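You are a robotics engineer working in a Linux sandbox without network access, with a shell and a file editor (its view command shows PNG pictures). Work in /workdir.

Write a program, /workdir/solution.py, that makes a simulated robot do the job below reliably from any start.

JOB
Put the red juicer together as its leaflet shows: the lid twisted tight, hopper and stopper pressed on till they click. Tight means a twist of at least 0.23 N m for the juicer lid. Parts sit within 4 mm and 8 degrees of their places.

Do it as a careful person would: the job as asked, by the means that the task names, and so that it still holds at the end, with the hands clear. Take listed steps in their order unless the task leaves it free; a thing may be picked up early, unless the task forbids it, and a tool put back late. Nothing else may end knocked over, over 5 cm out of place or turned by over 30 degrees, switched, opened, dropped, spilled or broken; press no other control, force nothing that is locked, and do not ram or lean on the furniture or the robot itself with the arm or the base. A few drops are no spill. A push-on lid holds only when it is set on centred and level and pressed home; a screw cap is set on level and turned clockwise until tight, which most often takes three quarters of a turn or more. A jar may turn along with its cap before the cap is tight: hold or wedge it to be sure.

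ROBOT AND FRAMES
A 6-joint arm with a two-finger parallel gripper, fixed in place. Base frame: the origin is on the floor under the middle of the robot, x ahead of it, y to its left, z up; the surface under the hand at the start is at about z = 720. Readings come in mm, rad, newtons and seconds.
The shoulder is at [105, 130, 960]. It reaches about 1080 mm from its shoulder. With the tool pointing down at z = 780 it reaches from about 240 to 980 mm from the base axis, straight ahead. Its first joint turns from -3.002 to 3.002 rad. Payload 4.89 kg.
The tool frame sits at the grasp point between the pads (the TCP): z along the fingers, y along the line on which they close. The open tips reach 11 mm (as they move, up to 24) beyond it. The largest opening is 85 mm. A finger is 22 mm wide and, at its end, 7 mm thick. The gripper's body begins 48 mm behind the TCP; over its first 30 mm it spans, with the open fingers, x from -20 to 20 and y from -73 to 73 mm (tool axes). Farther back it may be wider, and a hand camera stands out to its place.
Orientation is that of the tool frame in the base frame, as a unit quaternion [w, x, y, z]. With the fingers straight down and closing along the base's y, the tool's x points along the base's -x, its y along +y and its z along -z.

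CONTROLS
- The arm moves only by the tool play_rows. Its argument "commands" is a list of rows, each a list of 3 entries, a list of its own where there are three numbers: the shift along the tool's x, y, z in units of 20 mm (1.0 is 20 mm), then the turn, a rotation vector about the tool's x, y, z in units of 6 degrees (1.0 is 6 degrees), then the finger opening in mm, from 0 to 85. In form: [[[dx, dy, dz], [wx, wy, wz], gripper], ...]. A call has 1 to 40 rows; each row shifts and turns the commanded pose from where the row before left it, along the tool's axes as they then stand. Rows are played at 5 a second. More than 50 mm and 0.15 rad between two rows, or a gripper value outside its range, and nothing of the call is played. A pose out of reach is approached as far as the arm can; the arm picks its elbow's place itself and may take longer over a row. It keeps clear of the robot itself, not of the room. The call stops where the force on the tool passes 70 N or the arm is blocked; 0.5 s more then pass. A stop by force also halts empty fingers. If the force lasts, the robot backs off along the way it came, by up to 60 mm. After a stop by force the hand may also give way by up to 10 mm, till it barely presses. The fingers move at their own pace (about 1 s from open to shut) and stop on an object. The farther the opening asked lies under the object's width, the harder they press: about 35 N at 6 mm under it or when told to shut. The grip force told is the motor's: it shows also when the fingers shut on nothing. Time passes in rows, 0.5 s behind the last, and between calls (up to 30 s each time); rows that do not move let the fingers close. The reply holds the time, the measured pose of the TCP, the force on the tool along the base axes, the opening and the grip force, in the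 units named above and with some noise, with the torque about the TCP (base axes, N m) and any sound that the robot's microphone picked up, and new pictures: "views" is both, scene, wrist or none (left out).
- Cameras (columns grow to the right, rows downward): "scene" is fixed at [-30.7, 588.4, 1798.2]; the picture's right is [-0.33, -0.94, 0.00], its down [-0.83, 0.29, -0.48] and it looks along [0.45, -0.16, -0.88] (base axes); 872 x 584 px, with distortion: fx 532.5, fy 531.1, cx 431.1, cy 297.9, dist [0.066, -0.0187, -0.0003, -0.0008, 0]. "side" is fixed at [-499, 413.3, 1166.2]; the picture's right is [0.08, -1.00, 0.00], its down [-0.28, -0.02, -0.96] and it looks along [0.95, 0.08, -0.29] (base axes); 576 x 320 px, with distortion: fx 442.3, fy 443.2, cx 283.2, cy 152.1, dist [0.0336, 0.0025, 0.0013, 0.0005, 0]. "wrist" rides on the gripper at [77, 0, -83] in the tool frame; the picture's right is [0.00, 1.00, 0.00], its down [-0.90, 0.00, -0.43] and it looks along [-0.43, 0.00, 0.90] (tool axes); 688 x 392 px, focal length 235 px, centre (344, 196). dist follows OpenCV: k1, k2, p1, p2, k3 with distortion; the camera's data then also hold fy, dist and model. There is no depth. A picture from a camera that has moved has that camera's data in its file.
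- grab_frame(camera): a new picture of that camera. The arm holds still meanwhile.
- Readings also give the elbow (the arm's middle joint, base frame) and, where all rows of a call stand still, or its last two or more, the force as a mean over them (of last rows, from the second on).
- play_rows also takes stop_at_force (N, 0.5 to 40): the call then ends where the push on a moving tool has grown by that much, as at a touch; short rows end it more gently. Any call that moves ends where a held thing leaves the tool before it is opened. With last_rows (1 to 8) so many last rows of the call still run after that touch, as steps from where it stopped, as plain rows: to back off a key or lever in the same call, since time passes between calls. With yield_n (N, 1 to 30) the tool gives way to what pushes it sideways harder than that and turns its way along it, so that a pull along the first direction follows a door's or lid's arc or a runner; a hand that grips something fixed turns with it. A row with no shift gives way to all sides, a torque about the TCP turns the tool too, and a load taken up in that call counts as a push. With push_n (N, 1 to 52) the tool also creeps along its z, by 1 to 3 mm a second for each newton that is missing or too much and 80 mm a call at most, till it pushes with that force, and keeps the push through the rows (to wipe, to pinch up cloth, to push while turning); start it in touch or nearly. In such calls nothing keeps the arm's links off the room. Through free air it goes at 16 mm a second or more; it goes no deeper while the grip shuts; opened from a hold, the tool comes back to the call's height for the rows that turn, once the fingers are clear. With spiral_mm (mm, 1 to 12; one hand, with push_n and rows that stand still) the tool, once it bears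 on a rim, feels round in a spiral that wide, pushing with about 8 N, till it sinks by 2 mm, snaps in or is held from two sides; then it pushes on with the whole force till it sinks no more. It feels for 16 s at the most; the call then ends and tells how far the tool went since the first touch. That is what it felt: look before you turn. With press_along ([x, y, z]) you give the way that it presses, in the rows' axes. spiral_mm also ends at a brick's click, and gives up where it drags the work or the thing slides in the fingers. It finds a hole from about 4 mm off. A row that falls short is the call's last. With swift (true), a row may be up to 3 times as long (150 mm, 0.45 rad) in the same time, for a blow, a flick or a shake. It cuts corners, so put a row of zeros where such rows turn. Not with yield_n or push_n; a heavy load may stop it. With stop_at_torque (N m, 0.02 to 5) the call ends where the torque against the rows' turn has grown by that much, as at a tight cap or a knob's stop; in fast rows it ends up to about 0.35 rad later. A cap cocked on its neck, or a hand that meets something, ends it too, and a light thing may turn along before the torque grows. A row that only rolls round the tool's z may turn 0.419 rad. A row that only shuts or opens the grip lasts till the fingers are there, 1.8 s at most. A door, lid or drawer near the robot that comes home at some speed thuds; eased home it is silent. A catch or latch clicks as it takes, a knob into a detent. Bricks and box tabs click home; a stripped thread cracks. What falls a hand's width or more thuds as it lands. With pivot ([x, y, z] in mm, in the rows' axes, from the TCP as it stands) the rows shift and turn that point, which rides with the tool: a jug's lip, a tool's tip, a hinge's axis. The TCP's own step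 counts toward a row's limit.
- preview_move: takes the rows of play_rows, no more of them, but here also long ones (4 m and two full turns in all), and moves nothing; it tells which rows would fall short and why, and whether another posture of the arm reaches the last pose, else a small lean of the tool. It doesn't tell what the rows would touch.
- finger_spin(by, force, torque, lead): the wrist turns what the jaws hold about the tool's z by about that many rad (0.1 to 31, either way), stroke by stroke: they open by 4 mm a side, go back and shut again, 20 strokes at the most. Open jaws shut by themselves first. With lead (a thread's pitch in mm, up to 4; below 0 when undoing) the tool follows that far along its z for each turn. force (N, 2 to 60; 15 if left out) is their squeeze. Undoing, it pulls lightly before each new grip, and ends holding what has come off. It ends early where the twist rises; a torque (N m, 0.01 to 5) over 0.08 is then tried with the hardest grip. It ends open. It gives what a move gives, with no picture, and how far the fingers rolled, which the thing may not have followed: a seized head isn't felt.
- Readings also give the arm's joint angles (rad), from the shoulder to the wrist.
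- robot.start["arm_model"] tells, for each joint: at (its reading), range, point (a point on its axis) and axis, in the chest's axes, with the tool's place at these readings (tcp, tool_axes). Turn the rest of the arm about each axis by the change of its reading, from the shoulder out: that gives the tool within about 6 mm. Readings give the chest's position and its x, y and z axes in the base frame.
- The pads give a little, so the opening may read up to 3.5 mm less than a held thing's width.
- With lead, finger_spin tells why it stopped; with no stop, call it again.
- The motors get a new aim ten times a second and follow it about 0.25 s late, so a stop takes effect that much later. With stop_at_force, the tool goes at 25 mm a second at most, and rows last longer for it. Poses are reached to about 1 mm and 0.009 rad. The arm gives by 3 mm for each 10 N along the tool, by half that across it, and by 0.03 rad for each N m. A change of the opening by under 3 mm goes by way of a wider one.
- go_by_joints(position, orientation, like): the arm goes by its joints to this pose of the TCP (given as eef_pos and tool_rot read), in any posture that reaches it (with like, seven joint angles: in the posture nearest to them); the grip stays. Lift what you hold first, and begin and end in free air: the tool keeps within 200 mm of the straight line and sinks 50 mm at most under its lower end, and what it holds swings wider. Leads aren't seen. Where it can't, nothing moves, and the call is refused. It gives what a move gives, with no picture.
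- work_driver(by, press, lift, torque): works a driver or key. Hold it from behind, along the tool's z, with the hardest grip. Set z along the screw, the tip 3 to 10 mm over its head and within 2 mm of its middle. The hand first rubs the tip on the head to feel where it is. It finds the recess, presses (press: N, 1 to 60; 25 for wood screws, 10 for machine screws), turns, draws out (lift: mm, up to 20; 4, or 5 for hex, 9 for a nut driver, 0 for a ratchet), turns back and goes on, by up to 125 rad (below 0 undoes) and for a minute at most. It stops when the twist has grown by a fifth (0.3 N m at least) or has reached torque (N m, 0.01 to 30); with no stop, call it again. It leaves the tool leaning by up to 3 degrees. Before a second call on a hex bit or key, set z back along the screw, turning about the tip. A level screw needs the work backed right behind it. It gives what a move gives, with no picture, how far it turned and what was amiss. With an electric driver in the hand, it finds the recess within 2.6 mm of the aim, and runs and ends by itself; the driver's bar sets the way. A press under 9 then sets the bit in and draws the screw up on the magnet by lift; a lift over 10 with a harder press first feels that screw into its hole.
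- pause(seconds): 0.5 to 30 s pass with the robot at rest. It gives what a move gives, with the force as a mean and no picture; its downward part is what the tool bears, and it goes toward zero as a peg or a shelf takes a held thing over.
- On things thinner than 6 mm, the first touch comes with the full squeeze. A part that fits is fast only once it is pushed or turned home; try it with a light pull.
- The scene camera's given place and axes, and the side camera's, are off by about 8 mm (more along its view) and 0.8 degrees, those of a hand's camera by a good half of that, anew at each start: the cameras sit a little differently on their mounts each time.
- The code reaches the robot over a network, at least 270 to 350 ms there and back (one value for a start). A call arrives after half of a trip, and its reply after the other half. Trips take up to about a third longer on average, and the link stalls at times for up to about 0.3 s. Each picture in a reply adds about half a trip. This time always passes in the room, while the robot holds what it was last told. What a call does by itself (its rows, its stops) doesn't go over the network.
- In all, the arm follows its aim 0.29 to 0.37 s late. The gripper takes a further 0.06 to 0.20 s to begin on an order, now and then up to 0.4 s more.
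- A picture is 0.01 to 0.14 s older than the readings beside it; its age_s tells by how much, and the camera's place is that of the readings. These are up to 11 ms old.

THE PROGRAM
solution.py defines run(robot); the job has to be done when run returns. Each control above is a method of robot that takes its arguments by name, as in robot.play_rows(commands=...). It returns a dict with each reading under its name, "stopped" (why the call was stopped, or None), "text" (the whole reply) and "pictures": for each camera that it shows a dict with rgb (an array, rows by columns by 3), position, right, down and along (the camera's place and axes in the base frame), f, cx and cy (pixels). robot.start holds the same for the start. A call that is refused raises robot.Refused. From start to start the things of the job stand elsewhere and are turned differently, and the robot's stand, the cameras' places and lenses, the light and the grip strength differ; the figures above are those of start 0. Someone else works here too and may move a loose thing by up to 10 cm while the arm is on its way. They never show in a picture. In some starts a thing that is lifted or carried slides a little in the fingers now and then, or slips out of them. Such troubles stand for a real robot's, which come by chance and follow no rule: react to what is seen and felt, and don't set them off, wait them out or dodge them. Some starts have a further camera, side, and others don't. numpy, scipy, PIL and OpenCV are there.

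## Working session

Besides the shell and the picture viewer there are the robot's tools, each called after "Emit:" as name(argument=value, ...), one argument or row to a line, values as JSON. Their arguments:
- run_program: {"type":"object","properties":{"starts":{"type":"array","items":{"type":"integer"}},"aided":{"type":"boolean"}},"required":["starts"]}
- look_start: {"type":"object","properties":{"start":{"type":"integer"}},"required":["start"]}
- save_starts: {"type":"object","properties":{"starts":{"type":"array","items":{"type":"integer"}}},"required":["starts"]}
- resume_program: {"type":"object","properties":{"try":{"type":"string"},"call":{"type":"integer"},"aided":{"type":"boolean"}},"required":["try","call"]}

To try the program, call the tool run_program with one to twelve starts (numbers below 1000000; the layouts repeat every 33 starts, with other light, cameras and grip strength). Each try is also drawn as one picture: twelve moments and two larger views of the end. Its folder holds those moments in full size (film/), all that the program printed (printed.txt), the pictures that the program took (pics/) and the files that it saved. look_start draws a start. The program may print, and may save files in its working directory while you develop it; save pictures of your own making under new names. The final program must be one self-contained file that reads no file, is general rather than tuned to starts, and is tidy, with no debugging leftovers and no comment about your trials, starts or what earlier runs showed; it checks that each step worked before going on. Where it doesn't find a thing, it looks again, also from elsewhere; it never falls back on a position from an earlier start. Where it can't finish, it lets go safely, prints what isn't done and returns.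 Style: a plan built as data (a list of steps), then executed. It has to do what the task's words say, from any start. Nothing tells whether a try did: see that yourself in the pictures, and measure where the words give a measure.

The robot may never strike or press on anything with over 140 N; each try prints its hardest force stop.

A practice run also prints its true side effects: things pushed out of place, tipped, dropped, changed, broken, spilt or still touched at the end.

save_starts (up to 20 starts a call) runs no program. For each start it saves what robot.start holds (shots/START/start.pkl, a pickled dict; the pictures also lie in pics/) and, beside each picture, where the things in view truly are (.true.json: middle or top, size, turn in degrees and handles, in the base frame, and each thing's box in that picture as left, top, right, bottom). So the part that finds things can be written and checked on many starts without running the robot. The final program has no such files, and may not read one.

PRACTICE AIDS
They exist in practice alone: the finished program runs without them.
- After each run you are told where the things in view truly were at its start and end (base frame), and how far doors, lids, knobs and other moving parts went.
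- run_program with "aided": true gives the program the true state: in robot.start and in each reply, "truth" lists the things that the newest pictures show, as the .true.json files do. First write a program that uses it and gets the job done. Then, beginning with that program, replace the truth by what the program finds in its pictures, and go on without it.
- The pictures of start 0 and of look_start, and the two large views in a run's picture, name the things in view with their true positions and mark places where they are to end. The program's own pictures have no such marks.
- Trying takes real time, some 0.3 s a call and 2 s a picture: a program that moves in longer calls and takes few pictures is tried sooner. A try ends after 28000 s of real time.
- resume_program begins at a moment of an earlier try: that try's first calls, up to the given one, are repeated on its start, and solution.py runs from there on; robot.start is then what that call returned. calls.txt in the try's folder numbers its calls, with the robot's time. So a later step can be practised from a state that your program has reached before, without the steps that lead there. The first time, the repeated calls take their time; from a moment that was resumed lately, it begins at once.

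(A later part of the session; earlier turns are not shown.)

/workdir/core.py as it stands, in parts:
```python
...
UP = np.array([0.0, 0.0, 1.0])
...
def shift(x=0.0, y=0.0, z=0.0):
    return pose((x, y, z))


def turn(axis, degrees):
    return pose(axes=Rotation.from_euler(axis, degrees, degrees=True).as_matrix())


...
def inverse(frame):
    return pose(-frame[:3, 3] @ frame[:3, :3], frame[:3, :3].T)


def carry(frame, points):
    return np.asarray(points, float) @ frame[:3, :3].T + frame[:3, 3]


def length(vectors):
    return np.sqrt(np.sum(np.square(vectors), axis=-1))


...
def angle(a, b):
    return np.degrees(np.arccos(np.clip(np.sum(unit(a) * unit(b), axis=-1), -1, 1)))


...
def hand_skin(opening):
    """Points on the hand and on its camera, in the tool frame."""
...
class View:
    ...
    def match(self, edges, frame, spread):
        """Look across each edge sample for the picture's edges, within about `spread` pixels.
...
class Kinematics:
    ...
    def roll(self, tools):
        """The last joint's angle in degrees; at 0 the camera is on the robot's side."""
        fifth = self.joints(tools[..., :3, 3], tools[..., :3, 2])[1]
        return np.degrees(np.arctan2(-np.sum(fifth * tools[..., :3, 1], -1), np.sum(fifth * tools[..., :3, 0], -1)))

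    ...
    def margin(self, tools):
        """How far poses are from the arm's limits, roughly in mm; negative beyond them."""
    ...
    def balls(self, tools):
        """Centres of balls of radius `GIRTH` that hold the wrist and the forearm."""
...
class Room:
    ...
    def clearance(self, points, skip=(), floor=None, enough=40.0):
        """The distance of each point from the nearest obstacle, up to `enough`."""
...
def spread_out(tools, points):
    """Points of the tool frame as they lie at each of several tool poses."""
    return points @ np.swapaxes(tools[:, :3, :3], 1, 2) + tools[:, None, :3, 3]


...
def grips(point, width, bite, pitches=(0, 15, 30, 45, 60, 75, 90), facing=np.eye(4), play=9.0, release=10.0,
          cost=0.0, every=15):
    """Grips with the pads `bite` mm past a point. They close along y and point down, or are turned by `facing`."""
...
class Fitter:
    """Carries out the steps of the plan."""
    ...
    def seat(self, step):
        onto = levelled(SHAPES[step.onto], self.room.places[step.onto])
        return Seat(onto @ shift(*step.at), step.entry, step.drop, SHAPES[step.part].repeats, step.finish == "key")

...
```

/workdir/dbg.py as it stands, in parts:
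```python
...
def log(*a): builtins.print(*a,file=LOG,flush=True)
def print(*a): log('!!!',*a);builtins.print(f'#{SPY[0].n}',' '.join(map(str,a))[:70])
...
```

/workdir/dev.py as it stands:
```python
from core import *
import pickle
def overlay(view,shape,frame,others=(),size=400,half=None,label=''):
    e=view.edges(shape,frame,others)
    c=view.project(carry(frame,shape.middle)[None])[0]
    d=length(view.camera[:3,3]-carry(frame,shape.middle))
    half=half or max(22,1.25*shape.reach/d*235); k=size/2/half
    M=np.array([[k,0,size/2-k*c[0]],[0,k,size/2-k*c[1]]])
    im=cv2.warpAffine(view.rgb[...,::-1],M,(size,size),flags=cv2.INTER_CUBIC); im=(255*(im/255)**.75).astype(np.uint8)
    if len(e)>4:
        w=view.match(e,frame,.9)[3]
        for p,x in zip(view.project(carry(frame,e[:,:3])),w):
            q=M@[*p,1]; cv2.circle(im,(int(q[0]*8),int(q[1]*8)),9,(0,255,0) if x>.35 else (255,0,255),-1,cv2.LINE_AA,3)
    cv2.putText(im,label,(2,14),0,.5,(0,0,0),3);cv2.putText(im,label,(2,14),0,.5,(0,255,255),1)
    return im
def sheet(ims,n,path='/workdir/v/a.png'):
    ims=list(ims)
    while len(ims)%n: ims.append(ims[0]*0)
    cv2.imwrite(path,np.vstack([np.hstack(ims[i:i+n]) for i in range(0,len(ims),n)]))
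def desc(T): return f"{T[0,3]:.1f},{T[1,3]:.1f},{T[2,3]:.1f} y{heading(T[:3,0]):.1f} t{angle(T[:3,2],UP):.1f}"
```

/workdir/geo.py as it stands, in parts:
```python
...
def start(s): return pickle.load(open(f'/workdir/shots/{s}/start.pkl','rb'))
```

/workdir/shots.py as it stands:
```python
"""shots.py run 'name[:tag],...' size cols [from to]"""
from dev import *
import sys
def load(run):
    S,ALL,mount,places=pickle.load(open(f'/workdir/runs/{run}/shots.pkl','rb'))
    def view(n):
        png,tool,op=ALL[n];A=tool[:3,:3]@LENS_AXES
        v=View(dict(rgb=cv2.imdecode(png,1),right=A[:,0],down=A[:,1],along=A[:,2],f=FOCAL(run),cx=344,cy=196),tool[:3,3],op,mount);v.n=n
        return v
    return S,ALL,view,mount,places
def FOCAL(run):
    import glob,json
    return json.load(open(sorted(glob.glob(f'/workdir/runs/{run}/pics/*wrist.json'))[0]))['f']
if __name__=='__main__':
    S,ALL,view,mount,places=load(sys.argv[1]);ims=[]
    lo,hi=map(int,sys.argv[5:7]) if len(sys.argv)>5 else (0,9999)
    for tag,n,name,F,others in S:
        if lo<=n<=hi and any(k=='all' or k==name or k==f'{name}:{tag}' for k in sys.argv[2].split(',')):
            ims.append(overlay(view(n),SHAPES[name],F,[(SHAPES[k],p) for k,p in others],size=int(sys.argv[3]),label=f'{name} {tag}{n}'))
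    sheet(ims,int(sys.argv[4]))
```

Emit:
run_program(
  starts=[49,50,51,52,53,54,55,59,60,62,63,65],
)

```text
start 49: the program ran to its end; ended at 844 s after 245 calls; force stops 0; side effects: none; picture: runs/015_start49/film.png
truly, at the start (base frame, mm): juice jug middle [742.0, 586.0, 770.0], turned 117.0 degrees; pulp cup middle [675.0, 221.0, 772.0], turned -72.0 degrees; froth sieve middle [731.0, 428.0, 739.0], turned 166.0 degrees; juicer bowl middle [364.0, 842.0, 762.0], turned -45.0 degrees; hub seal middle [237.0, 488.0, 725.0], turned 95.0 degrees; wiper frame middle [122.0, 878.0, 754.0], turned 31.0 degrees; strainer cone middle [943.0, 429.0, 757.0], turned -137.0 degrees; juicer auger middle [284.0, 418.0, 754.0], turned 94.0 degrees; food pusher middle [444.0, 434.0, 772.0], turned 102.0 degrees; juicer lid middle [175.0, 669.0, 770.0], turned 173.0 degrees; feed hopper middle [847.0, 320.0, 750.0], turned -123.0 degrees; drip stopper middle [405.0, 364.0, 731.0], turned -138.0 degrees
truly, at the end (base frame, mm): juice jug middle [618.0, 497.0, 782.0], turned -45.0 degrees; pulp cup middle [455.0, 660.0, 782.0], turned 135.0 degrees; froth sieve middle [617.0, 498.0, 825.0], turned 135.0 degrees; juicer bowl middle [538.0, 577.0, 897.0], turned -45.0 degrees; hub seal middle [537.0, 578.0, 873.0], turned 95.0 degrees; wiper frame middle [537.0, 577.0, 894.0], turned 25.0 degrees; strainer cone middle [537.0, 577.0, 905.0], turned -139.0 degrees; juicer auger middle [536.0, 578.0, 912.0], turned 83.0 degrees; food pusher middle [536.0, 579.0, 1003.0], turned 139.0 degrees; juicer lid middle [536.0, 578.0, 961.0], turned 43.0 degrees; feed hopper middle [536.0, 578.0, 1012.0], turned -91.0 degrees; drip stopper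 middle [604.0, 510.0, 886.0], turned -81.0 degrees
#49 the juice jug does not sit in its place
#171 the arm was stopped on its way (stopped in row 11: the held thing left
#245 The juicer is put together.

start 50: the program ran to its end; ended at 876 s after 259 calls; force stops 0; side effects: none; picture: runs/015_start50/film.png
truly, at the start (base frame, mm): juice jug middle [723.0, 328.0, 772.0], turned 73.0 degrees; pulp cup middle [802.0, 119.0, 772.0], turned -172.0 degrees; froth sieve middle [553.0, 211.0, 739.0], turned -44.0 degrees; juicer bowl middle [364.0, 771.0, 762.0], turned -45.0 degrees; hub seal middle [307.0, 428.0, 729.0], turned -80.0 degrees; wiper frame middle [82.0, 773.0, 753.0], turned -170.0 degrees; strainer cone middle [737.0, 548.0, 761.0], turned 99.0 degrees; juicer auger middle [199.0, 469.0, 754.0], turned 87.0 degrees; food pusher middle [462.0, 378.0, 772.0], turned 58.0 degrees; juicer lid middle [274.0, 635.0, 770.0], turned -45.0 degrees; feed hopper middle [967.0, 292.0, 747.0], turned -91.0 degrees; drip stopper middle [829.0, 433.0, 731.0], turned 163.0 degrees
truly, at the end (base frame, mm): juice jug middle [617.0, 426.0, 782.0], turned -45.0 degrees; pulp cup middle [454.0, 589.0, 782.0], turned -45.0 degrees; froth sieve middle [617.0, 426.0, 825.0], turned -44.0 degrees; juicer bowl middle [538.0, 506.0, 897.0], turned -46.0 degrees; hub seal middle [535.0, 508.0, 873.0], turned -82.0 degrees; wiper frame middle [538.0, 508.0, 894.0], turned -170.0 degrees; strainer cone middle [537.0, 507.0, 905.0], turned 108.0 degrees; juicer auger middle [536.0, 508.0, 912.0], turned 86.0 degrees; food pusher middle [536.0, 507.0, 1003.0], turned 5.0 degrees; juicer lid middle [536.0, 507.0, 961.0], turned -144.0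 degrees; feed hopper middle [536.0, 507.0, 1012.0], turned -142.0 degrees; drip stopper middle [603.0, 438.0, 886.0], turned -108.0 degrees
#23 the arm was stopped on its way (stopped in row 21: the held thing left
#35 the pulp cup has slipped out
#197 the arm was stopped on its way (stopped in row 13: the held thing left
#224 the arm was stopped on its way (stopped in row 8: the held thing left 
#259 The juicer is put together.

start 51: the program ran to its end; ended at 798 s after 225 calls; force stops 0; side effects: none; picture: runs/015_start51/film.png
truly, at the start (base frame, mm): juice jug middle [672.0, 153.0, 772.0], turned -93.0 degrees; pulp cup middle [818.0, 42.0, 772.0], turned -140.0 degrees; froth sieve middle [481.0, 167.0, 731.0], turned 43.0 degrees; juicer bowl middle [435.0, 701.0, 762.0], turned -45.0 degrees; hub seal middle [771.0, 286.0, 733.0], turned -175.0 degrees; wiper frame middle [204.0, 712.0, 754.0], turned 41.0 degrees; strainer cone middle [901.0, 352.0, 763.0], turned 130.0 degrees; juicer auger middle [430.0, 239.0, 754.0], turned 162.0 degrees; food pusher middle [695.0, 514.0, 772.0], turned -121.0 degrees; juicer lid middle [284.0, 477.0, 770.0], turned -53.0 degrees; feed hopper middle [991.0, 228.0, 750.0], turned 95.0 degrees; drip stopper middle [402.0, 318.0, 731.0], turned -165.0 degrees
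truly, at the end (base frame, mm): juice jug middle [687.0, 356.0, 782.0], turned 135.0 degrees; pulp cup middle [526.0, 518.0, 782.0], turned 135.0 degrees; froth sieve middle [689.0, 356.0, 825.0], turned -45.0 degrees; juicer bowl middle [608.0, 435.0, 897.0], turned -45.0 degrees; hub seal middle [606.0, 437.0, 873.0], turned -174.0 degrees; wiper frame middle [608.0, 436.0, 894.0], turned 42.0 degrees; strainer cone middle [606.0, 437.0, 905.0], turned 133.0 degrees; juicer auger middle [607.0, 437.0, 912.0], turned -172.0 degrees; food pusher middle [607.0, 437.0, 1003.0], turned -113.0 degrees; juicer lid middle [607.0, 436.0, 961.0], turned 163.0 degrees; feed hopper middle [607.0, 436.0, 1012.0], turned 94.0 degrees; drip stopper middle [675.0, 369.0, 886.0], turned -90.0 degrees
#148 the lid has slipped out
#225 The juicer is put together.

start 52: the program ran to its end; ended at 865 s after 250 calls; force stops 0; side effects: none; picture: runs/015_start52/film.png
truly, at the start (base frame, mm): juice jug middle [649.0, 342.0, 772.0], turned -24.0 degrees; pulp cup middle [725.0, 263.0, 772.0], turned 53.0 degrees; froth sieve middle [532.0, 292.0, 739.0], turned -45.0 degrees; juicer bowl middle [306.0, 788.0, 762.0], turned 148.0 degrees; hub seal middle [694.0, 419.0, 733.0], turned -76.0 degrees; wiper frame middle [42.0, 780.0, 754.0], turned -162.0 degrees; strainer cone middle [598.0, 168.0, 765.0], turned 137.0 degrees; juicer auger middle [370.0, 364.0, 759.0], turned -59.0 degrees; food pusher middle [629.0, 651.0, 764.0], turned 89.0 degrees; juicer lid middle [254.0, 479.0, 769.0], turned -4.0 degrees; feed hopper middle [892.0, 264.0, 750.0], turned -74.0 degrees; drip stopper middle [416.0, 445.0, 739.0], turned 40.0 degrees;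 packing ring middle [476.0, 377.0, 733.0], turned 135.0 degrees; juicer base middle [501.0, 543.0, 815.0], turned -45.0 degrees
truly, at the end (base frame, mm): juice jug middle [581.0, 461.0, 782.0], turned -45.0 degrees; pulp cup middle [419.0, 624.0, 782.0], turned -45.0 degrees; froth sieve middle [581.0, 462.0, 825.0], turned -45.0 degrees; juicer bowl middle [503.0, 542.0, 897.0], turned -45.0 degrees; hub seal middle [502.0, 543.0, 873.0], turned -78.0 degrees; wiper frame middle [502.0, 542.0, 894.0], turned -161.0 degrees; strainer cone middle [501.0, 542.0, 905.0], turned 107.0 degrees; juicer auger middle [501.0, 543.0, 912.0], turned -111.0 degrees; food pusher middle [501.0, 544.0, 1003.0], turned 88.0 degrees; juicer lid middle [501.0, 543.0, 961.0], turned -145.0 degrees; feed hopper middle [501.0, 543.0, 1012.0], turned -54.0 degrees; drip stopper middle [569.0, 475.0, 886.0], turned 89.0 degrees
#117 the arm was stopped on its way (stopped in row 9: the held thing left 
#142 the auger has slipped out
#166 the lid has slipped out
#177 the arm was stopped on its way (stopped in row 11: the held thing left
#250 The juicer is put together.

start 53: the program ran to its end; ended at 327 s after 37 calls; force stops 0; side effects: none; picture: runs/015_start53/film.png
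truly, at the start (base frame, mm): juice jug middle [878.0, 250.0, 772.0], turned 138.0 degrees; pulp cup middle [885.0, 511.0, 770.0], turned -85.0 degrees; froth sieve middle [750.0, 241.0, 739.0], turned -46.0 degrees; juicer bowl middle [506.0, 771.0, 762.0], turned -45.0 degrees; hub seal middle [616.0, 254.0, 725.0], turned -160.0 degrees; wiper frame middle [298.0, 721.0, 754.0], turned 55.0 degrees; strainer cone middle [938.0, 115.0, 765.0], turned -124.0 degrees; juicer auger middle [436.0, 467.0, 762.0], turned -135.0 degrees; food pusher middle [329.0, 476.0, 741.0], turned -36.0 degrees; juicer lid middle [416.0, 635.0, 770.0], turned -45.0 degrees; feed hopper middle [948.0, 387.0, 750.0], turned 32.0 degrees; drip stopper middle [728.0, 593.0, 739.0], turned 174.0 degrees
truly, at the end (base frame, mm): juice jug middle [878.0, 250.0, 772.0], turned 138.0 degrees; pulp cup middle [885.0, 511.0, 770.0], turned -85.0 degrees; froth sieve middle [750.0, 241.0, 739.0], turned -46.0 degrees; juicer bowl middle [506.0, 771.0, 762.0], turned -45.0 degrees; hub seal middle [616.0, 254.0, 725.0], turned -160.0 degrees; wiper frame middle [298.0, 721.0, 754.0], turned 55.0 degrees; strainer cone middle [938.0, 115.0, 765.0], turned -124.0 degrees; juicer auger middle [436.0, 467.0, 762.0], turned -135.0 degrees; food pusher middle [329.0, 476.0, 741.0], turned -36.0 degrees; juicer lid middle [416.0, 635.0, 770.0], turned -45.0 degrees; feed hopper middle [948.0, 387.0, 750.0], turned 32.0 degrees; drip stopper middle [755.0, 581.0, 739.0], turned -179.0 degrees
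#19 aside stopper
#20 the stopper is no longer where it was
#25 aside stopper
#25 the stopper can't be gripped where it lies
#28 aside stopper
#28 the stopper can't be gripped where it lies
#31 aside stopper
#31 the stopper can't be gripped where it lies
#34 aside stopper
#34 the stopper can't be gripped where it lies
#35 Giving up: the stopper can't be gripped where it lies.
#37 Not done: pulp cup, juice jug, froth sieve, bowl, hub seal, wiper fram

start 54: the program ran to its end; ended at 778 s after 227 calls; force stops 0; side effects: none; picture: runs/015_start54/film.png
truly, at the start (base frame, mm): juice jug middle [498.0, 108.0, 764.0], turned 164.0 degrees; pulp cup middle [691.0, 74.0, 772.0], turned 73.0 degrees; froth sieve middle [391.0, 217.0, 731.0], turned -49.0 degrees; juicer bowl middle [329.0, 736.0, 762.0], turned -45.0 degrees; hub seal middle [622.0, 520.0, 733.0], turned 26.0 degrees; wiper frame middle [81.0, 787.0, 752.0], turned -174.0 degrees; strainer cone middle [722.0, 464.0, 763.0], turned 129.0 degrees; juicer auger middle [270.0, 400.0, 760.0], turned -121.0 degrees; food pusher middle [578.0, 217.0, 772.0], turned -134.0 degrees; juicer lid middle [212.0, 530.0, 770.0], turned 144.0 degrees; feed hopper middle [873.0, 184.0, 750.0], turned 80.0 degrees; drip stopper middle [324.0, 615.0, 739.0], turned -137.0 degrees
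truly, at the end (base frame, mm): juice jug middle [583.0, 391.0, 782.0], turned 135.0 degrees; pulp cup middle [421.0, 554.0, 782.0], turned -45.0 degrees; froth sieve middle [584.0, 391.0, 825.0], turned -45.0 degrees; juicer bowl middle [502.0, 471.0, 897.0], turned -45.0 degrees; hub seal middle [501.0, 472.0, 873.0], turned 25.0 degrees; wiper frame middle [502.0, 472.0, 894.0], turned -173.0 degrees; strainer cone middle [501.0, 471.0, 905.0], turned 135.0 degrees; juicer auger middle [501.0, 473.0, 912.0], turned -108.0 degrees; food pusher middle [500.0, 472.0, 1003.0], turned -116.0 degrees; juicer lid middle [501.0, 472.0, 962.0], turned 42.0 degrees; feed hopper middle [501.0, 472.0, 1012.0], turned 88.0 degrees; drip stopper middle [569.0, 404.0, 886.0], turned -93.0 degrees
#227 The juicer is put together.

start 55: the program ran to its end; ended at 735 s after 209 calls; force stops 0; side effects: none; picture: runs/015_start55/film.png
truly, at the start (base frame, mm): juice jug middle [569.0, 173.0, 772.0], turned 154.0 degrees; pulp cup middle [759.0, 445.0, 769.0], turned 31.0 degrees; froth sieve middle [376.0, 236.0, 731.0], turned 179.0 degrees; juicer bowl middle [258.0, 807.0, 762.0], turned -45.0 degrees; hub seal middle [556.0, 656.0, 725.0], turned 52.0 degrees; wiper frame middle [20.0, 759.0, 754.0], turned 86.0 degrees; strainer cone middle [643.0, 545.0, 763.0], turned -32.0 degrees; juicer auger middle [163.0, 549.0, 762.0], turned 134.0 degrees; food pusher middle [94.0, 623.0, 772.0], turned -155.0 degrees; juicer lid middle [175.0, 694.0, 770.0], turned 134.0 degrees; feed hopper middle [835.0, 253.0, 748.0], turned 11.0 degrees; drip stopper middle [334.0, 373.0, 739.0], turned 56.0 degrees; juicer base middle [430.0, 543.0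, 815.0], turned -45.0 degrees; packing ring middle [405.0, 377.0, 733.0], turned 135.0 degrees; oak board middle [398.0, 525.0, 724.0], turned -45.0 degrees
truly, at the end (base frame, mm): juice jug middle [512.0, 461.0, 782.0], turned 135.0 degrees; pulp cup middle [348.0, 624.0, 782.0], turned -45.0 degrees; froth sieve middle [513.0, 462.0, 825.0], turned 135.0 degrees; juicer bowl middle [432.0, 542.0, 897.0], turned -44.0 degrees; hub seal middle [430.0, 543.0, 873.0], turned 52.0 degrees; wiper frame middle [431.0, 543.0, 894.0], turned 88.0 degrees; strainer cone middle [430.0, 544.0, 905.0], turned -31.0 degrees; juicer auger middle [430.0, 543.0, 912.0], turned 129.0 degrees; food pusher middle [431.0, 542.0, 1003.0], turned -135.0 degrees; juicer lid middle [430.0, 543.0, 962.0], turned 41.0 degrees; feed hopper middle [430.0, 543.0, 1012.0], turned 14.0 degrees; drip stopper middle [499.0, 476.0, 886.0], turned 130.0 degrees
#209 The juicer is put together.

start 59: the program ran to its end; ended at 895 s after 260 calls; force stops 0; side effects: none; picture: runs/015_start59/film.png
truly, at the start (base frame, mm): juice jug middle [664.0, 132.0, 772.0], turned 36.0 degrees; pulp cup middle [755.0, 71.0, 772.0], turned 90.0 degrees; froth sieve middle [391.0, 270.0, 736.0], turned 179.0 degrees; juicer bowl middle [329.0, 736.0, 762.0], turned -45.0 degrees; hub seal middle [444.0, 166.0, 725.0], turned -106.0 degrees; wiper frame middle [101.0, 804.0, 753.0], turned 57.0 degrees; strainer cone middle [798.0, 337.0, 765.0], turned -177.0 degrees; juicer auger middle [246.0, 361.0, 754.0], turned -150.0 degrees; food pusher middle [312.0, 469.0, 772.0], turned 138.0 degrees; juicer lid middle [192.0, 550.0, 770.0], turned -20.0 degrees; feed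 hopper middle [905.0, 169.0, 747.0], turned -165.0 degrees; drip stopper middle [588.0, 144.0, 739.0], turned 100.0 degrees; juicer base middle [501.0, 472.0, 815.0], turned -45.0 degrees; packing ring middle [476.0, 306.0, 733.0], turned 135.0 degrees
truly, at the end (base frame, mm): juice jug middle [581.0, 390.0, 782.0], turned -45.0 degrees; pulp cup middle [419.0, 554.0, 782.0], turned 135.0 degrees; froth sieve middle [582.0, 389.0, 825.0], turned 135.0 degrees; juicer bowl middle [501.0, 472.0, 897.0], turned -44.0 degrees; hub seal middle [500.0, 473.0, 873.0], turned -107.0 degrees; wiper frame middle [501.0, 472.0, 894.0], turned 13.0 degrees; strainer cone middle [500.0, 474.0, 905.0], turned -175.0 degrees; juicer auger middle [501.0, 472.0, 912.0], turned -159.0 degrees; food pusher middle [500.0, 474.0, 1003.0], turned 143.0 degrees; juicer lid middle [500.0, 473.0, 962.0], turned -99.0 degrees; feed hopper middle [500.0, 473.0, 1012.0], turned -170.0 degrees; drip stopper middle [569.0, 406.0, 886.0], turned -119.0 degrees
truly, parts that move: brown box back bottom flap turns from 90 (shut) to 0 (open) degrees: 0 at the start, 0 to 0 on the way, 0 at the end
#25 the arm was stopped on its way (stopped in row 24: the held thing left
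#35 the fingers missed the pulp cup
#237 the arm was stopped on its way (stopped in row 12: the held thing left
#260 The juicer is put together.

start 60: the program ran to its end; ended at 828 s after 267 calls; force stops 0; side effects: none; picture: runs/015_start60/film.png
truly, at the start (base frame, mm): juice jug middle [767.0, 238.0, 772.0], turned -33.0 degrees; pulp cup middle [750.0, 574.0, 770.0], turned -159.0 degrees; froth sieve middle [622.0, 288.0, 739.0], turned -60.0 degrees; juicer bowl middle [364.0, 842.0, 762.0], turned -45.0 degrees; hub seal middle [316.0, 606.0, 733.0], turned 61.0 degrees; wiper frame middle [131.0, 900.0, 753.0], turned -150.0 degrees; strainer cone middle [697.0, 371.0, 765.0], turned 140.0 degrees; juicer auger middle [674.0, 658.0, 758.0], turned -11.0 degrees; food pusher middle [271.0, 479.0, 764.0], turned -177.0 degrees; juicer lid middle [192.0, 641.0, 770.0], turned 37.0 degrees; feed hopper middle [911.0, 301.0, 750.0], turned -28.0 degrees; drip stopper middle [509.0, 294.0, 731.0], turned -24.0 degrees
truly, at the end (base frame, mm): juice jug middle [611.0, 491.0, 782.0], turned -47.0 degrees; pulp cup middle [454.0, 660.0, 782.0], turned 132.0 degrees; froth sieve middle [612.0, 490.0, 825.0], turned -47.0 degrees; juicer bowl middle [535.0, 575.0, 897.0], turned -47.0 degrees; hub seal middle [533.0, 576.0, 873.0], turned 58.0 degrees; wiper frame middle [533.0, 576.0, 894.0], turned -151.0 degrees; strainer cone middle [535.0, 577.0, 905.0], turned 137.0 degrees; juicer auger middle [533.0, 576.0, 912.0], turned -99.0 degrees; food pusher middle [271.0, 479.0, 764.0], turned -177.0 degrees; juicer lid middle [193.0, 640.0, 770.0], turned 37.0 degrees; feed hopper middle [911.0, 301.0, 750.0], turned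 -28.0 degrees; drip stopper middle [509.0, 294.0, 731.0], turned -24.0 degrees
#152 the auger has slipped out
#154 FORCE [0.5, 3.9, 51.7]
#184 the auger does not sit in its place
#193 the auger has slipped out
#228 the auger does not sit in its place
#265 the auger does not sit in its place
#266 Giving up: the auger does not sit in its place.
#267 Not done: auger, lid, hopper, pusher, stopper

start 62: the program ran to its end; ended at 719 s after 213 calls; force stops 0; side effects: none; picture: runs/015_start62/film.png
truly, at the start (base frame, mm): juice jug middle [718.0, 121.0, 772.0], turned -33.0 degrees; pulp cup middle [942.0, 211.0, 770.0], turned -51.0 degrees; froth sieve middle [499.0, 138.0, 731.0], turned 61.0 degrees; juicer bowl middle [364.0, 771.0, 762.0], turned -45.0 degrees; hub seal middle [416.0, 298.0, 725.0], turned 99.0 degrees; wiper frame middle [146.0, 751.0, 754.0], turned -93.0 degrees; strainer cone middle [716.0, 325.0, 765.0], turned 136.0 degrees; juicer auger middle [273.0, 452.0, 758.0], turned -107.0 degrees; food pusher middle [326.0, 304.0, 764.0], turned 134.0 degrees; juicer lid middle [265.0, 623.0, 770.0], turned -54.0 degrees; feed hopper middle [802.0, 483.0, 742.0], turned -118.0 degrees; drip stopper middle [605.0, 269.0, 739.0], turned -172.0 degrees; packing ring middle [511.0, 342.0, 733.0], turned 135.0 degrees; juicer base middle [536.0, 508.0, 815.0], turned -45.0 degrees; oak board middle [504.0, 490.0, 724.0], turned -45.0 degrees
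truly, at the end (base frame, mm): juice jug middle [618.0, 426.0, 782.0], turned -45.0 degrees; pulp cup middle [455.0, 589.0, 782.0], turned -44.0 degrees; froth sieve middle [619.0, 425.0, 825.0], turned -44.0 degrees; juicer bowl middle [538.0, 506.0, 897.0], turned -45.0 degrees; hub seal middle [536.0, 508.0, 873.0], turned 101.0 degrees; wiper frame middle [535.0, 508.0, 894.0], turned -94.0 degrees; strainer cone middle [537.0, 508.0, 905.0], turned 129.0 degrees; juicer auger middle [536.0, 507.0, 912.0], turned -100.0 degrees; food pusher middle [535.0, 507.0, 1003.0], turned 121.0 degrees; juicer lid middle [536.0, 507.0, 961.0], turned -131.0 degrees; feed hopper middle [536.0, 507.0, 1012.0], turned -123.0 degrees; drip stopper middle [605.0, 440.0, 886.0], turned -81.0 degrees
#213 The juicer is put together.

start 63: the program ran to its end; ended at 769 s after 221 calls; force stops 0; side effects: none; picture: runs/015_start63/film.png
truly, at the start (base frame, mm): juice jug middle [788.0, 262.0, 772.0], turned 162.0 degrees; pulp cup middle [718.0, 177.0, 772.0], turned 9.0 degrees; froth sieve middle [845.0, 470.0, 737.0], turned -116.0 degrees; juicer bowl middle [435.0, 771.0, 762.0], turned -45.0 degrees; hub seal middle [425.0, 303.0, 725.0], turned -33.0 degrees; wiper frame middle [175.0, 747.0, 754.0], turned -38.0 degrees; strainer cone middle [945.0, 384.0, 763.0], turned -47.0 degrees; juicer auger middle [537.0, 397.0, 762.0], turned -60.0 degrees; food pusher middle [291.0, 433.0, 764.0], turned -75.0 degrees; juicer lid middle [345.0, 635.0, 770.0], turned -45.0 degrees; feed hopper middle [962.0, 187.0, 750.0], turned 168.0 degrees; drip stopper middle [658.0, 631.0, 739.0], turned -76.0 degrees; juicer base middle [607.0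, 508.0, 815.0], turned -45.0 degrees; oak board middle [575.0, 490.0, 724.0], turned -45.0 degrees; packing ring middle [582.0, 342.0, 733.0], turned 135.0 degrees
truly, at the end (base frame, mm): juice jug middle [688.0, 426.0, 782.0], turned 135.0 degrees; pulp cup middle [525.0, 589.0, 782.0], turned -45.0 degrees; froth sieve middle [687.0, 427.0, 825.0], turned 135.0 degrees; juicer bowl middle [608.0, 506.0, 897.0], turned -45.0 degrees; hub seal middle [606.0, 507.0, 873.0], turned -34.0 degrees; wiper frame middle [605.0, 507.0, 894.0], turned -36.0 degrees; strainer cone middle [607.0, 506.0, 905.0], turned -40.0 degrees; juicer auger middle [607.0, 508.0, 912.0], turned -56.0 degrees; food pusher middle [607.0, 506.0, 1003.0], turned -56.0 degrees; juicer lid middle [607.0, 507.0, 962.0], turned -135.0 degrees; feed hopper middle [607.0, 507.0, 1012.0], turned -172.0 degrees; drip stopper middle [675.0, 440.0, 886.0], turned 36.0 degrees
#17 aside stopper
#221 The juicer is put together.

start 65: the program ran to its end; ended at 795 s after 216 calls; force stops 0; side effects: none; picture: runs/015_start65/film.png
truly, at the start (base frame, mm): juice jug middle [845.0, 132.0, 772.0], turned -140.0 degrees; pulp cup middle [877.0, 486.0, 772.0], turned -140.0 degrees; froth sieve middle [502.0, 421.0, 739.0], turned 36.0 degrees; juicer bowl middle [506.0, 771.0, 762.0], turned -45.0 degrees; hub seal middle [595.0, 207.0, 725.0], turned 165.0 degrees; wiper frame middle [235.0, 801.0, 752.0], turned 119.0 degrees; strainer cone middle [808.0, 252.0, 765.0], turned -57.0 degrees; juicer auger middle [443.0, 496.0, 762.0], turned -144.0 degrees; food pusher middle [779.0, 675.0, 741.0], turned -23.0 degrees; juicer lid middle [416.0, 635.0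, 770.0], turned -45.0 degrees; feed hopper middle [1086.0, 299.0, 748.0], turned -34.0 degrees; drip stopper middle [714.0, 214.0, 739.0], turned -119.0 degrees
truly, at the end (base frame, mm): juice jug middle [759.0, 426.0, 782.0], turned 135.0 degrees; pulp cup middle [596.0, 589.0, 782.0], turned 135.0 degrees; froth sieve middle [759.0, 426.0, 825.0], turned -46.0 degrees; juicer bowl middle [679.0, 506.0, 897.0], turned -44.0 degrees; hub seal middle [678.0, 507.0, 873.0], turned 165.0 degrees; wiper frame middle [677.0, 508.0, 894.0], turned 120.0 degrees; strainer cone middle [678.0, 506.0, 905.0], turned -29.0 degrees; juicer auger middle [678.0, 508.0, 912.0], turned -172.0 degrees; food pusher middle [217.0, 630.0, 743.0], turned 146.0 degrees; juicer lid middle [678.0, 507.0, 961.0], turned -136.0 degrees; feed hopper middle [678.0, 507.0, 1012.0], turned -35.0 degrees; drip stopper middle [714.0, 214.0, 739.0], turned -119.0 degrees
#19 aside pusher
#199 the pusher does not lie as it seemed to
#203 the pusher does not lie as it seemed to
#207 the pusher does not lie as it seemed to
#211 the pusher does not lie as it seemed to
#215 the pusher does not lie as it seemed to
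#216 Giving up: the pusher does not lie as it seemed to.
#216 The hand is not clear: there is no clear way for the hand.
#216 Not done: pusher, stopper
```

```bash
cd /workdir; awk '/===== auger/{f=1} f' runs/015_start60/log.txt | head -78 | cut -c1-190
```

```text
===== auger
  #128 play11P  [672.8,660.5,834.0]F[-0.3,-0.2,0.0] w85.1
  #129 play26P  [674.1,654.0,833.2]F[0.2,-0.1,-0.4] w85.1
measure auger 669.3,653.0,725.9 y-52 t11.2 0.64
pick auger w26 pitch20 roll-30
  #130 play3P  [675.5,648.5,852.2]F[0.1,-0.5,0.1] w44.5
measure auger 669.4,653.1,725.7 y-50 t11.0 0.65
  #131 play1 stop6 [677.8,655.7,814.2]F[-0.7,0.1,0.1] w44.5
  #132 play2P stop6 [678.2,658.8,805.4]F[0.7,-0.1,0.3] w44.5
  #133 play4  [678.3,658.7,805.6]F[-0.1,1.1,0.3] w25.5
  #134 play3P  [681.5,659.5,840.1]F[-0.2,-0.9,-0.9] w25.5
inhand [0.3,-0.5,-0.7]r[0.1,0.0,-0.5] at 672.5,653.9,760.1 y-50 t11.0 0.63
  #135 play13P  [535.6,572.4,1039.9]F[-0.7,-0.3,-1.2] w25.1
inhand [0.4,-0.8,-0.3]r[0.4,0.2,-0.6] at 536.6,577.5,959.8 y-45 t0.3 0.61
lower 536.7,578.7,878.8 y-45 t0.0 drop 0.0
  #136 play2 stop6 [535.0,573.7,1026.2]F[-0.6,0.0,-1.2] w25.1
  #137 play2 stop6 [535.6,573.7,1025.5]F[-0.3,1.0,-0.9] w25.1
  #138 play3P stop5 [534.9,572.9,978.3]F[-0.2,0.7,-2.2] w25.1 stopped in row 2: FORCE
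inhand [0.8,-1.5,-0.2]r[-0.2,-0.0,-0.6] at 535.5,577.0,898.3 y-45 t0.7 0.58
  #139 play7 push9 stop0.25 [534.4,572.9,978.0]F[-0.6,0.1,-0.6] w25.1 stopped in row 4: the torque grew by the amount asked
  #140 play7 push9 stop0.25 [534.2,572.9,977.9]F[0.2,1.5,1.1] w25.1 stopped in row 3: the torque grew by the amount asked
  #141 play7 push9 stop0.25 [534.1,573.0,977.8]F[0.4,0.0,0.2] w25.1 stopped in row 3: the torque grew by the amount asked
  #142 play7 push9 stop0.25 [534.0,573.0,977.8]F[0.1,-0.5,0.1] w25.1 stopped in row 3: the torque grew by the amount asked
  #143 play7 push9 stop0.25 [533.9,572.8,977.6]F[0.1,0.6,0.3] w25.1 stopped in row 3: the torque grew by the amount asked
  #144 play7 push9 stop0.25 [533.8,572.7,977.5]F[-0.5,-0.2,0.7] w25.1 stopped in row 3: the torque grew by the amount asked
  #145 play7 push9 stop0.25 [533.6,572.7,977.5]F[0.4,-0.6,-0.1] w25.1 stopped in row 3: the torque grew by the amount asked
  #146 play7 push9 stop0.25 [533.5,572.7,977.4]F[0.7,-0.3,0.4] w25.1 stopped in row 3: the torque grew by the amount asked
  #147 play7 push9 stop0.25 [533.4,572.7,977.4]F[-0.2,0.4,1.3] w25.1 stopped in row 3: the torque grew by the amount asked
  #148 play7 push9 stop0.25 [533.1,572.7,977.4]F[-0.6,0.7,0.9] w25.1 stopped in row 3: the torque grew by the amount asked
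  #149 play7 push9 stop0.25 [533.0,572.7,977.4]F[-0.5,0.3,0.2] w25.1 stopped in row 3: the torque grew by the amount asked
  #150 play7 push9 stop0.25 [532.8,572.8,977.3]F[1.1,0.9,1.4]T[0.0,0.01,-0.24] w25.1 stopped in row 3: the torque grew by the amount asked
  #151 play2P  [532.8,572.7,977.3]F[0.0,0.7,0.1] w25.1
inhand [1.0,-2.5,0.1]r[-0.7,-0.1,-1.0] at 535.5,577.2,897.7 y-60 t0.4 0.6
  #152 play3P  [534.2,573.8,1038.2]F[0.3,0.1,-0.4] w0.0 stopped in row 3: the held thing left the tool
!!! the auger has slipped out
  #153 play1 stop12 [526.5,557.8,1079.5]F[0.3,-0.4,0.0] w0.0
  #154 play11P  [577.7,569.9,963.6]F[0.5,3.9,51.7]T[0.57,2.11,-0.11] w86.4
  #155 play17P  [479.9,491.2,889.8]F[-0.4,-0.7,0.5] w85.3
search_round auger [538. 579. 728.] 320 False None
  #156 play6P  [523.7,559.0,1031.9]F[0.7,-0.4,0.1] w85.3
  #157 play15P  [560.6,572.5,1032.2]F[-0.3,-0.5,0.7] w85.3
search_aloft auger [538. 579. 728.] True 533.0,575.4,879.3 y0 t0.7
===== auger
  #158 play4P  [533.6,575.8,988.0]F[0.2,-0.4,-0.6] w85.3
  #159 play15P  [532.0,573.9,989.3]F[-0.3,0.0,-0.4] w85.3
measure auger 533.4,574.9,879.2 y5 t0.0 0.69
SITS auger False [ 0.4 -5.   0.4] tilt 0.0 yaw 49.6 click False
pick auger w26 pitch0 roll-9
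  #160 play2P  [533.1,577.2,1005.5]F[0.6,1.0,0.4] w44.1
measure auger 533.4,574.9,879.3 y4 t0.0 0.71
  #161 play1 stop6 [534.2,573.3,964.8]F[-0.5,0.1,0.3] w44.1
  #162 play2P stop6 [533.5,574.2,955.9]F[0.7,0.4,-0.7] w44.1
  #163 play4  [533.5,574.2,955.9]F[0.1,0.2,0.1] w26.0
  #164 play3P  [531.2,577.2,989.4]F[0.1,-0.1,-1.5] w26.0
inhand [0.6,0.8,0.7]r[0.4,-0.7,-0.0] at 531.2,577.8,913.1 y4 t0.4 0.5
  #165 play8P  [535.5,580.5,1035.1]F[-0.1,-0.1,-1.9] w26.0
inhand [0.4,0.8,0.1]r[0.3,-0.4,-0.0] at 535.7,581.0,958.2 y-45 t0.1 0.53
lower 536.7,578.7,878.8 y-45 t0.0 drop 0.0
  #166 play2 stop6 [537.7,578.9,1023.2]F[-0.4,0.1,-0.8] w26.0
  #167 play2 stop6 [535.9,578.0,1022.3]F[0.3,0.0,-0.5] w26.0
  #168 play2 stop6 [536.0,578.0,1022.4]F[0.6,0.2,-1.9] w26.0
  #169 play3P stop5 [534.5,576.9,978.3]F[0.6,-0.5,-1.1] w26.0 stopped in row 2: FORCE
inhand [-0.4,-0.2,0.2]r[-0.5,0.4,-0.0] at 533.7,577.1,901.6 y-45 t1.0 0.62
  #170 play7 push9 stop0.25 [535.0,576.5,975.2]F[-0.6,-4.7,8.6]T[-0.46,0.11,-0.01] w26.0
  #171 play7 push9 stop0.25 [534.8,576.4,975.3]F[1.0,-3.3,7.4]T[-0.23,-0.05,-0.01] w26.0
  #172 play7 push9 stop0.25 [535.0,576.6,972.4]F[-0.1,-5.3,5.9]T[-0.32,-0.08,0.0] w26.0
  #173 play7 push9 stop0.25 [534.7,576.5,972.0]F[0.4,0.1,0.1] w25.4 stopped in row 4: the torque grew by the amount asked
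  #174 play7 push9 stop0.25 [534.7,576.0,971.9]F[-1.3,-1.6,6.1] w25.4
  #175 play2P  [534.7,576.0,971.7]F[-1.2,-1.5,7.4] w25.4
inhand [-0.2,-0.5,-0.0]r[-0.7,0.5,0.0] at 534.2,575.7,894.7 y-40 t0.9 0.6
  #176 play3P  [534.8,576.1,1023.8]F[1.4,-0.5,-0.4] w25.4
inhand [-0.3,-0.6,-0.3]r[-1.0,0.7,0.1] at 534.1,575.7,946.6 y-40 t1.2 0.5
  #177 play2 stop6 [536.1,578.3,1022.8]F[0.4,0.1,-1.4] w25.4
  #178 play3P stop5 [537.1,579.3,980.8]F[-0.1,0.3,0.1] w25.4 stopped in row 2: FORCE
inhand [-0.3,-0.7,0.3]r[-0.9,0.5,0.1] at 537.9,579.6,904.2 y-45 t0.2 0.53
  #179 play8 push10 spir4 [533.6,575.6,956.1]F[-0.5,0.3,0.7]T[0.03,-0.11,-0.04] w25.4 the tool went since the first touch: [-3.5, -3.8, -24.8] stopped in row 8: it sank and bears again, or i
  #180 play2P  [533.6,575.6,956.1]F[0.0,-0.1,0.7] w25.4
inhand [-1.0,-1.3,-0.0]r[-1.7,1.3,0.1] at 534.1,575.4,879.1 y-46 t0.5 0.59
```

```bash
cd /workdir; cat > t18.py <<'EOF'
import re,glob,sys
part=sys.argv[1]
for f in sorted(x for r in sys.argv[2:] for x in glob.glob(f'runs/{r}_*/log.txt')):
    on=False;out='';z0=None;low=False
    for l in open(f):
        if l.startswith('====='): on=l[6:-1]==part;low=False
        if not on: continue
        if l.startswith('lower '): low=True;seat=[float(x) for x in l.split()[1].split(',')];out+=' |';z0=None
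        elif l.startswith('lowered'): low=False;out+=' OK'
        elif low and l.startswith('inhand'):
            p=[float(x) for x in l.split(' at ')[1].split()[0].split(',')];z0=tz-(p[2]-seat[2])
            out+=f' [{p[2]-seat[2]:.0f} o{((p[0]-seat[0])**2+(p[1]-seat[1])**2)**.5:.1f}]'
        elif low and (m:=re.match(r'  #\d+ (\S+) (.*?)\[([-0-9.,]+)\]F\[([-0-9.,]+)\]',l)):
            tz=float(m[3].split(',')[2]);F=[float(x) for x in m[4].split(',')]
            if 'push' in m[2]: out+=f" {'S' if 'spir' in m[2] else ''}{tz-z0:.0f}{'T' if 'torque grew' in l else ''}{'f%d'%(F[0]**2+F[1]**2)**.5 if (F[0]**2+F[1]**2)**.5>3 else ''}"
    print(f[5:-8].replace('start',''),out[:260])
EOF
python3 t18.py auger 014 015
```

```text
014_10  | [0 o1.0] OK
014_11  | [20 o0.1] 20 20 4 0 [0 o0.4] OK
014_13  | [20 o0.4] 20 20 1 [0 o0.8] OK
014_14  | [-0 o1.4] OK
014_15  | [20 o0.9] 20f3 20 17 1f4 [1 o1.2] OK
014_20 
014_23  | [20 o0.9] 20 16 1 [0 o0.6] OK
014_25  | [20 o0.8] 20 20 14 1f4 [1 o0.9] OK
014_32 
014_5  | [20 o0.7] 20 1 [1 o0.1] OK
014_7  | [20 o0.6] 20f3 21f4 20f4 10f4 1f5 [1 o0.6] OK
014_9  | [-0 o0.8] OK
015_49  | [19 o1.2] 19 19 7 0 [-0 o1.3] OK
015_50  | [1 o0.5] OK
015_51  | [20 o0.6] 20 4 0 [0 o0.3] OK
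015_52  | [0 o0.4] OK
015_53 
015_54  | [13 o1.0] 15T 15T 15T 15T 15T 15T 15T 15T 14T 14T 14T 14T [15 o1.1] [62 o0.3] [1 o1.1] OK
015_55  | [-0 o1.9] OK
015_59  | [21 o1.1] 20f4 19f3 6f3 1f5 [1 o0.6] OK
015_60  | [20 o2.1] 19T 19T 19T 19T 19T 19T 19T 19T 19T 19T 19T 18T [19 o1.9] | [23 o3.4] 20f4 20f3 17f5 17T 16 [16 o3.9] [68 o4.0] [25 o1.5] S1 [0 o4.2] OK | [24 o2.8] 20f4 20f3 19f5 19T 19 [20 o3.9] [65 o2.0] [25 o1.4] S0 [0 o5.7] OK | [26 o2.0] 26 26 26 26 26 26 2
015_62  | [1 o0.9] OK
015_63  | [0 o0.0] OK
015_65  | [21 o0.1] 9 2f4 [2 o0.3] OK
```

```bash
cd /workdir; awk '/===== pusher/{f=1} f' runs/015_start65/log.txt | (head -8; tail -9) | cut -c1-170; cat > t9.py <<'EOF'
import shots,sys,time
from dev import *
run='015_start53'
S,ALL,view,mount,places=shots.load(run)
class R: start=pickle.load(open(f'shots/20/start.pkl','rb'))
f=Fitter(R);f.room.places=dict(places);f.room.bench=places['base'];K=f.arm.kinematics
P=places['stopper'];print(desc(P),carry(inverse(places['base']),P[:3,3]))
res=[]
for side in (0,-12,12,-24,24):
  for g in grips((0,0,19),18.6,4,range(0,90,6),facing=turn('x',side),play=5):
    T=P@np.array([turn('z',y)@g.frame for y in range(0,360,4)]);hand=hand_skin(g.opening)
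    hand=hand[(hand[:,2]>-92)|(length(hand[:,:2])<39)|(np.abs(hand[:,1])<17)]
    m=np.min([K.margin(x) for x in (T,T@shift(z=-48),shift(z=40)@T)],0);T=T[m>0];m=m[m>0]
    if not len(T): continue
    c=f.room.clearance(spread_out(T,hand),skip=('stopper',),floor=727,enough=16)
    a=f.room.clearance(K.balls(T),enough=80).min(1)-54
    s=np.minimum(c.min(1),a);i=s.argmax()
    res.append((s[i],side,round(float(angle(T[i,:3,2],-UP))),np.round(T[i,:3,2]@places['base'][:3,:3],2),round(float(K.roll(T[i]))),round(m[i]),round(c[i].min(),1),np.round(hand[c[i].argmin()]),round(a[i])))
for side in (0,-12,12,-24,24):
  for r in sorted([r for r in res if r[1]==side],key=lambda r:-r[0])[:3]: print(*r[1:])
EOF
python3 t9.py
```

```text
===== pusher
  #197 play20P  [218.0,634.9,818.5]F[-0.6,-0.1,-0.3] w84.8
  #198 play15P  [227.7,634.6,818.0]F[-0.9,0.2,0.4] w84.8
measure pusher 227.5,672.2,746.3 y124 t94.7 0.6
pick pusher w26 pitch45 roll164
  #199 play14P  [192.5,553.7,778.3]F[-0.2,0.2,-0.4] w44.1
measure pusher 227.7,672.1,745.7 y23 t94.5 0.63
!!! the pusher does not lie as it seemed to
755.7,581.5,727.3 y-17.8 t0.0 [  2.79246401 107.82221203  -0.88323893]
0 36 [ 0.59 -0.01 -0.81] 86 6 -2.5 [-13. -53. -47.] -3
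0 36 [ 0.59 -0.01 -0.81] -94 6 -2.5 [ 13.  53. -47.] -3
0 0 [ 0. -0. -1.] -151 5 -5.0 [-32.  38. -81.] 26
-12 32 [ 0.53 -0.01 -0.85] -71 7 -0.5 [ 87.  16. -72.] 9
-12 27 [ 0.45  0.03 -0.89] -74 21 -2.5 [ 87.  16. -72.] 17
-12 32 [-0.53  0.08 -0.85] -129 2 -3.0 [-13.  49. -37.] 26
12 27 [ 0.45 -0.03 -0.89] 115 1 3.5 [-57. -16. -68.] 22
12 32 [ 0.53 -0.01 -0.85] 109 7 2.5 [-13. -46. -26.] 9
12 13 [ 0.23 -0.03 -0.97] -156 0 -1.0 [-32.  38. -70.] 26
-24 27 [ 0.45 -0.02 -0.89] 22 3 3.5 [ 32. -38. -70.] 21
-24 52 [-0.77  0.18 -0.61] -143 5 -0.7 [103.  16. -72.] 16
-24 47 [-0.72  0.17 -0.68] -142 10 -1.0 [-57.  16. -68.] 26
24 27 [ 0.45 -0.02 -0.89] -158 3 3.5 [-32.  38. -70.] 21
24 25 [ 0.42 -0.03 -0.91] -169 1 -1.0 [-57.  16. -68.] 26
24 30 [ 0.5  -0.   -0.87] -151 10 -1.5 [-13.  62. -78.] 14
```

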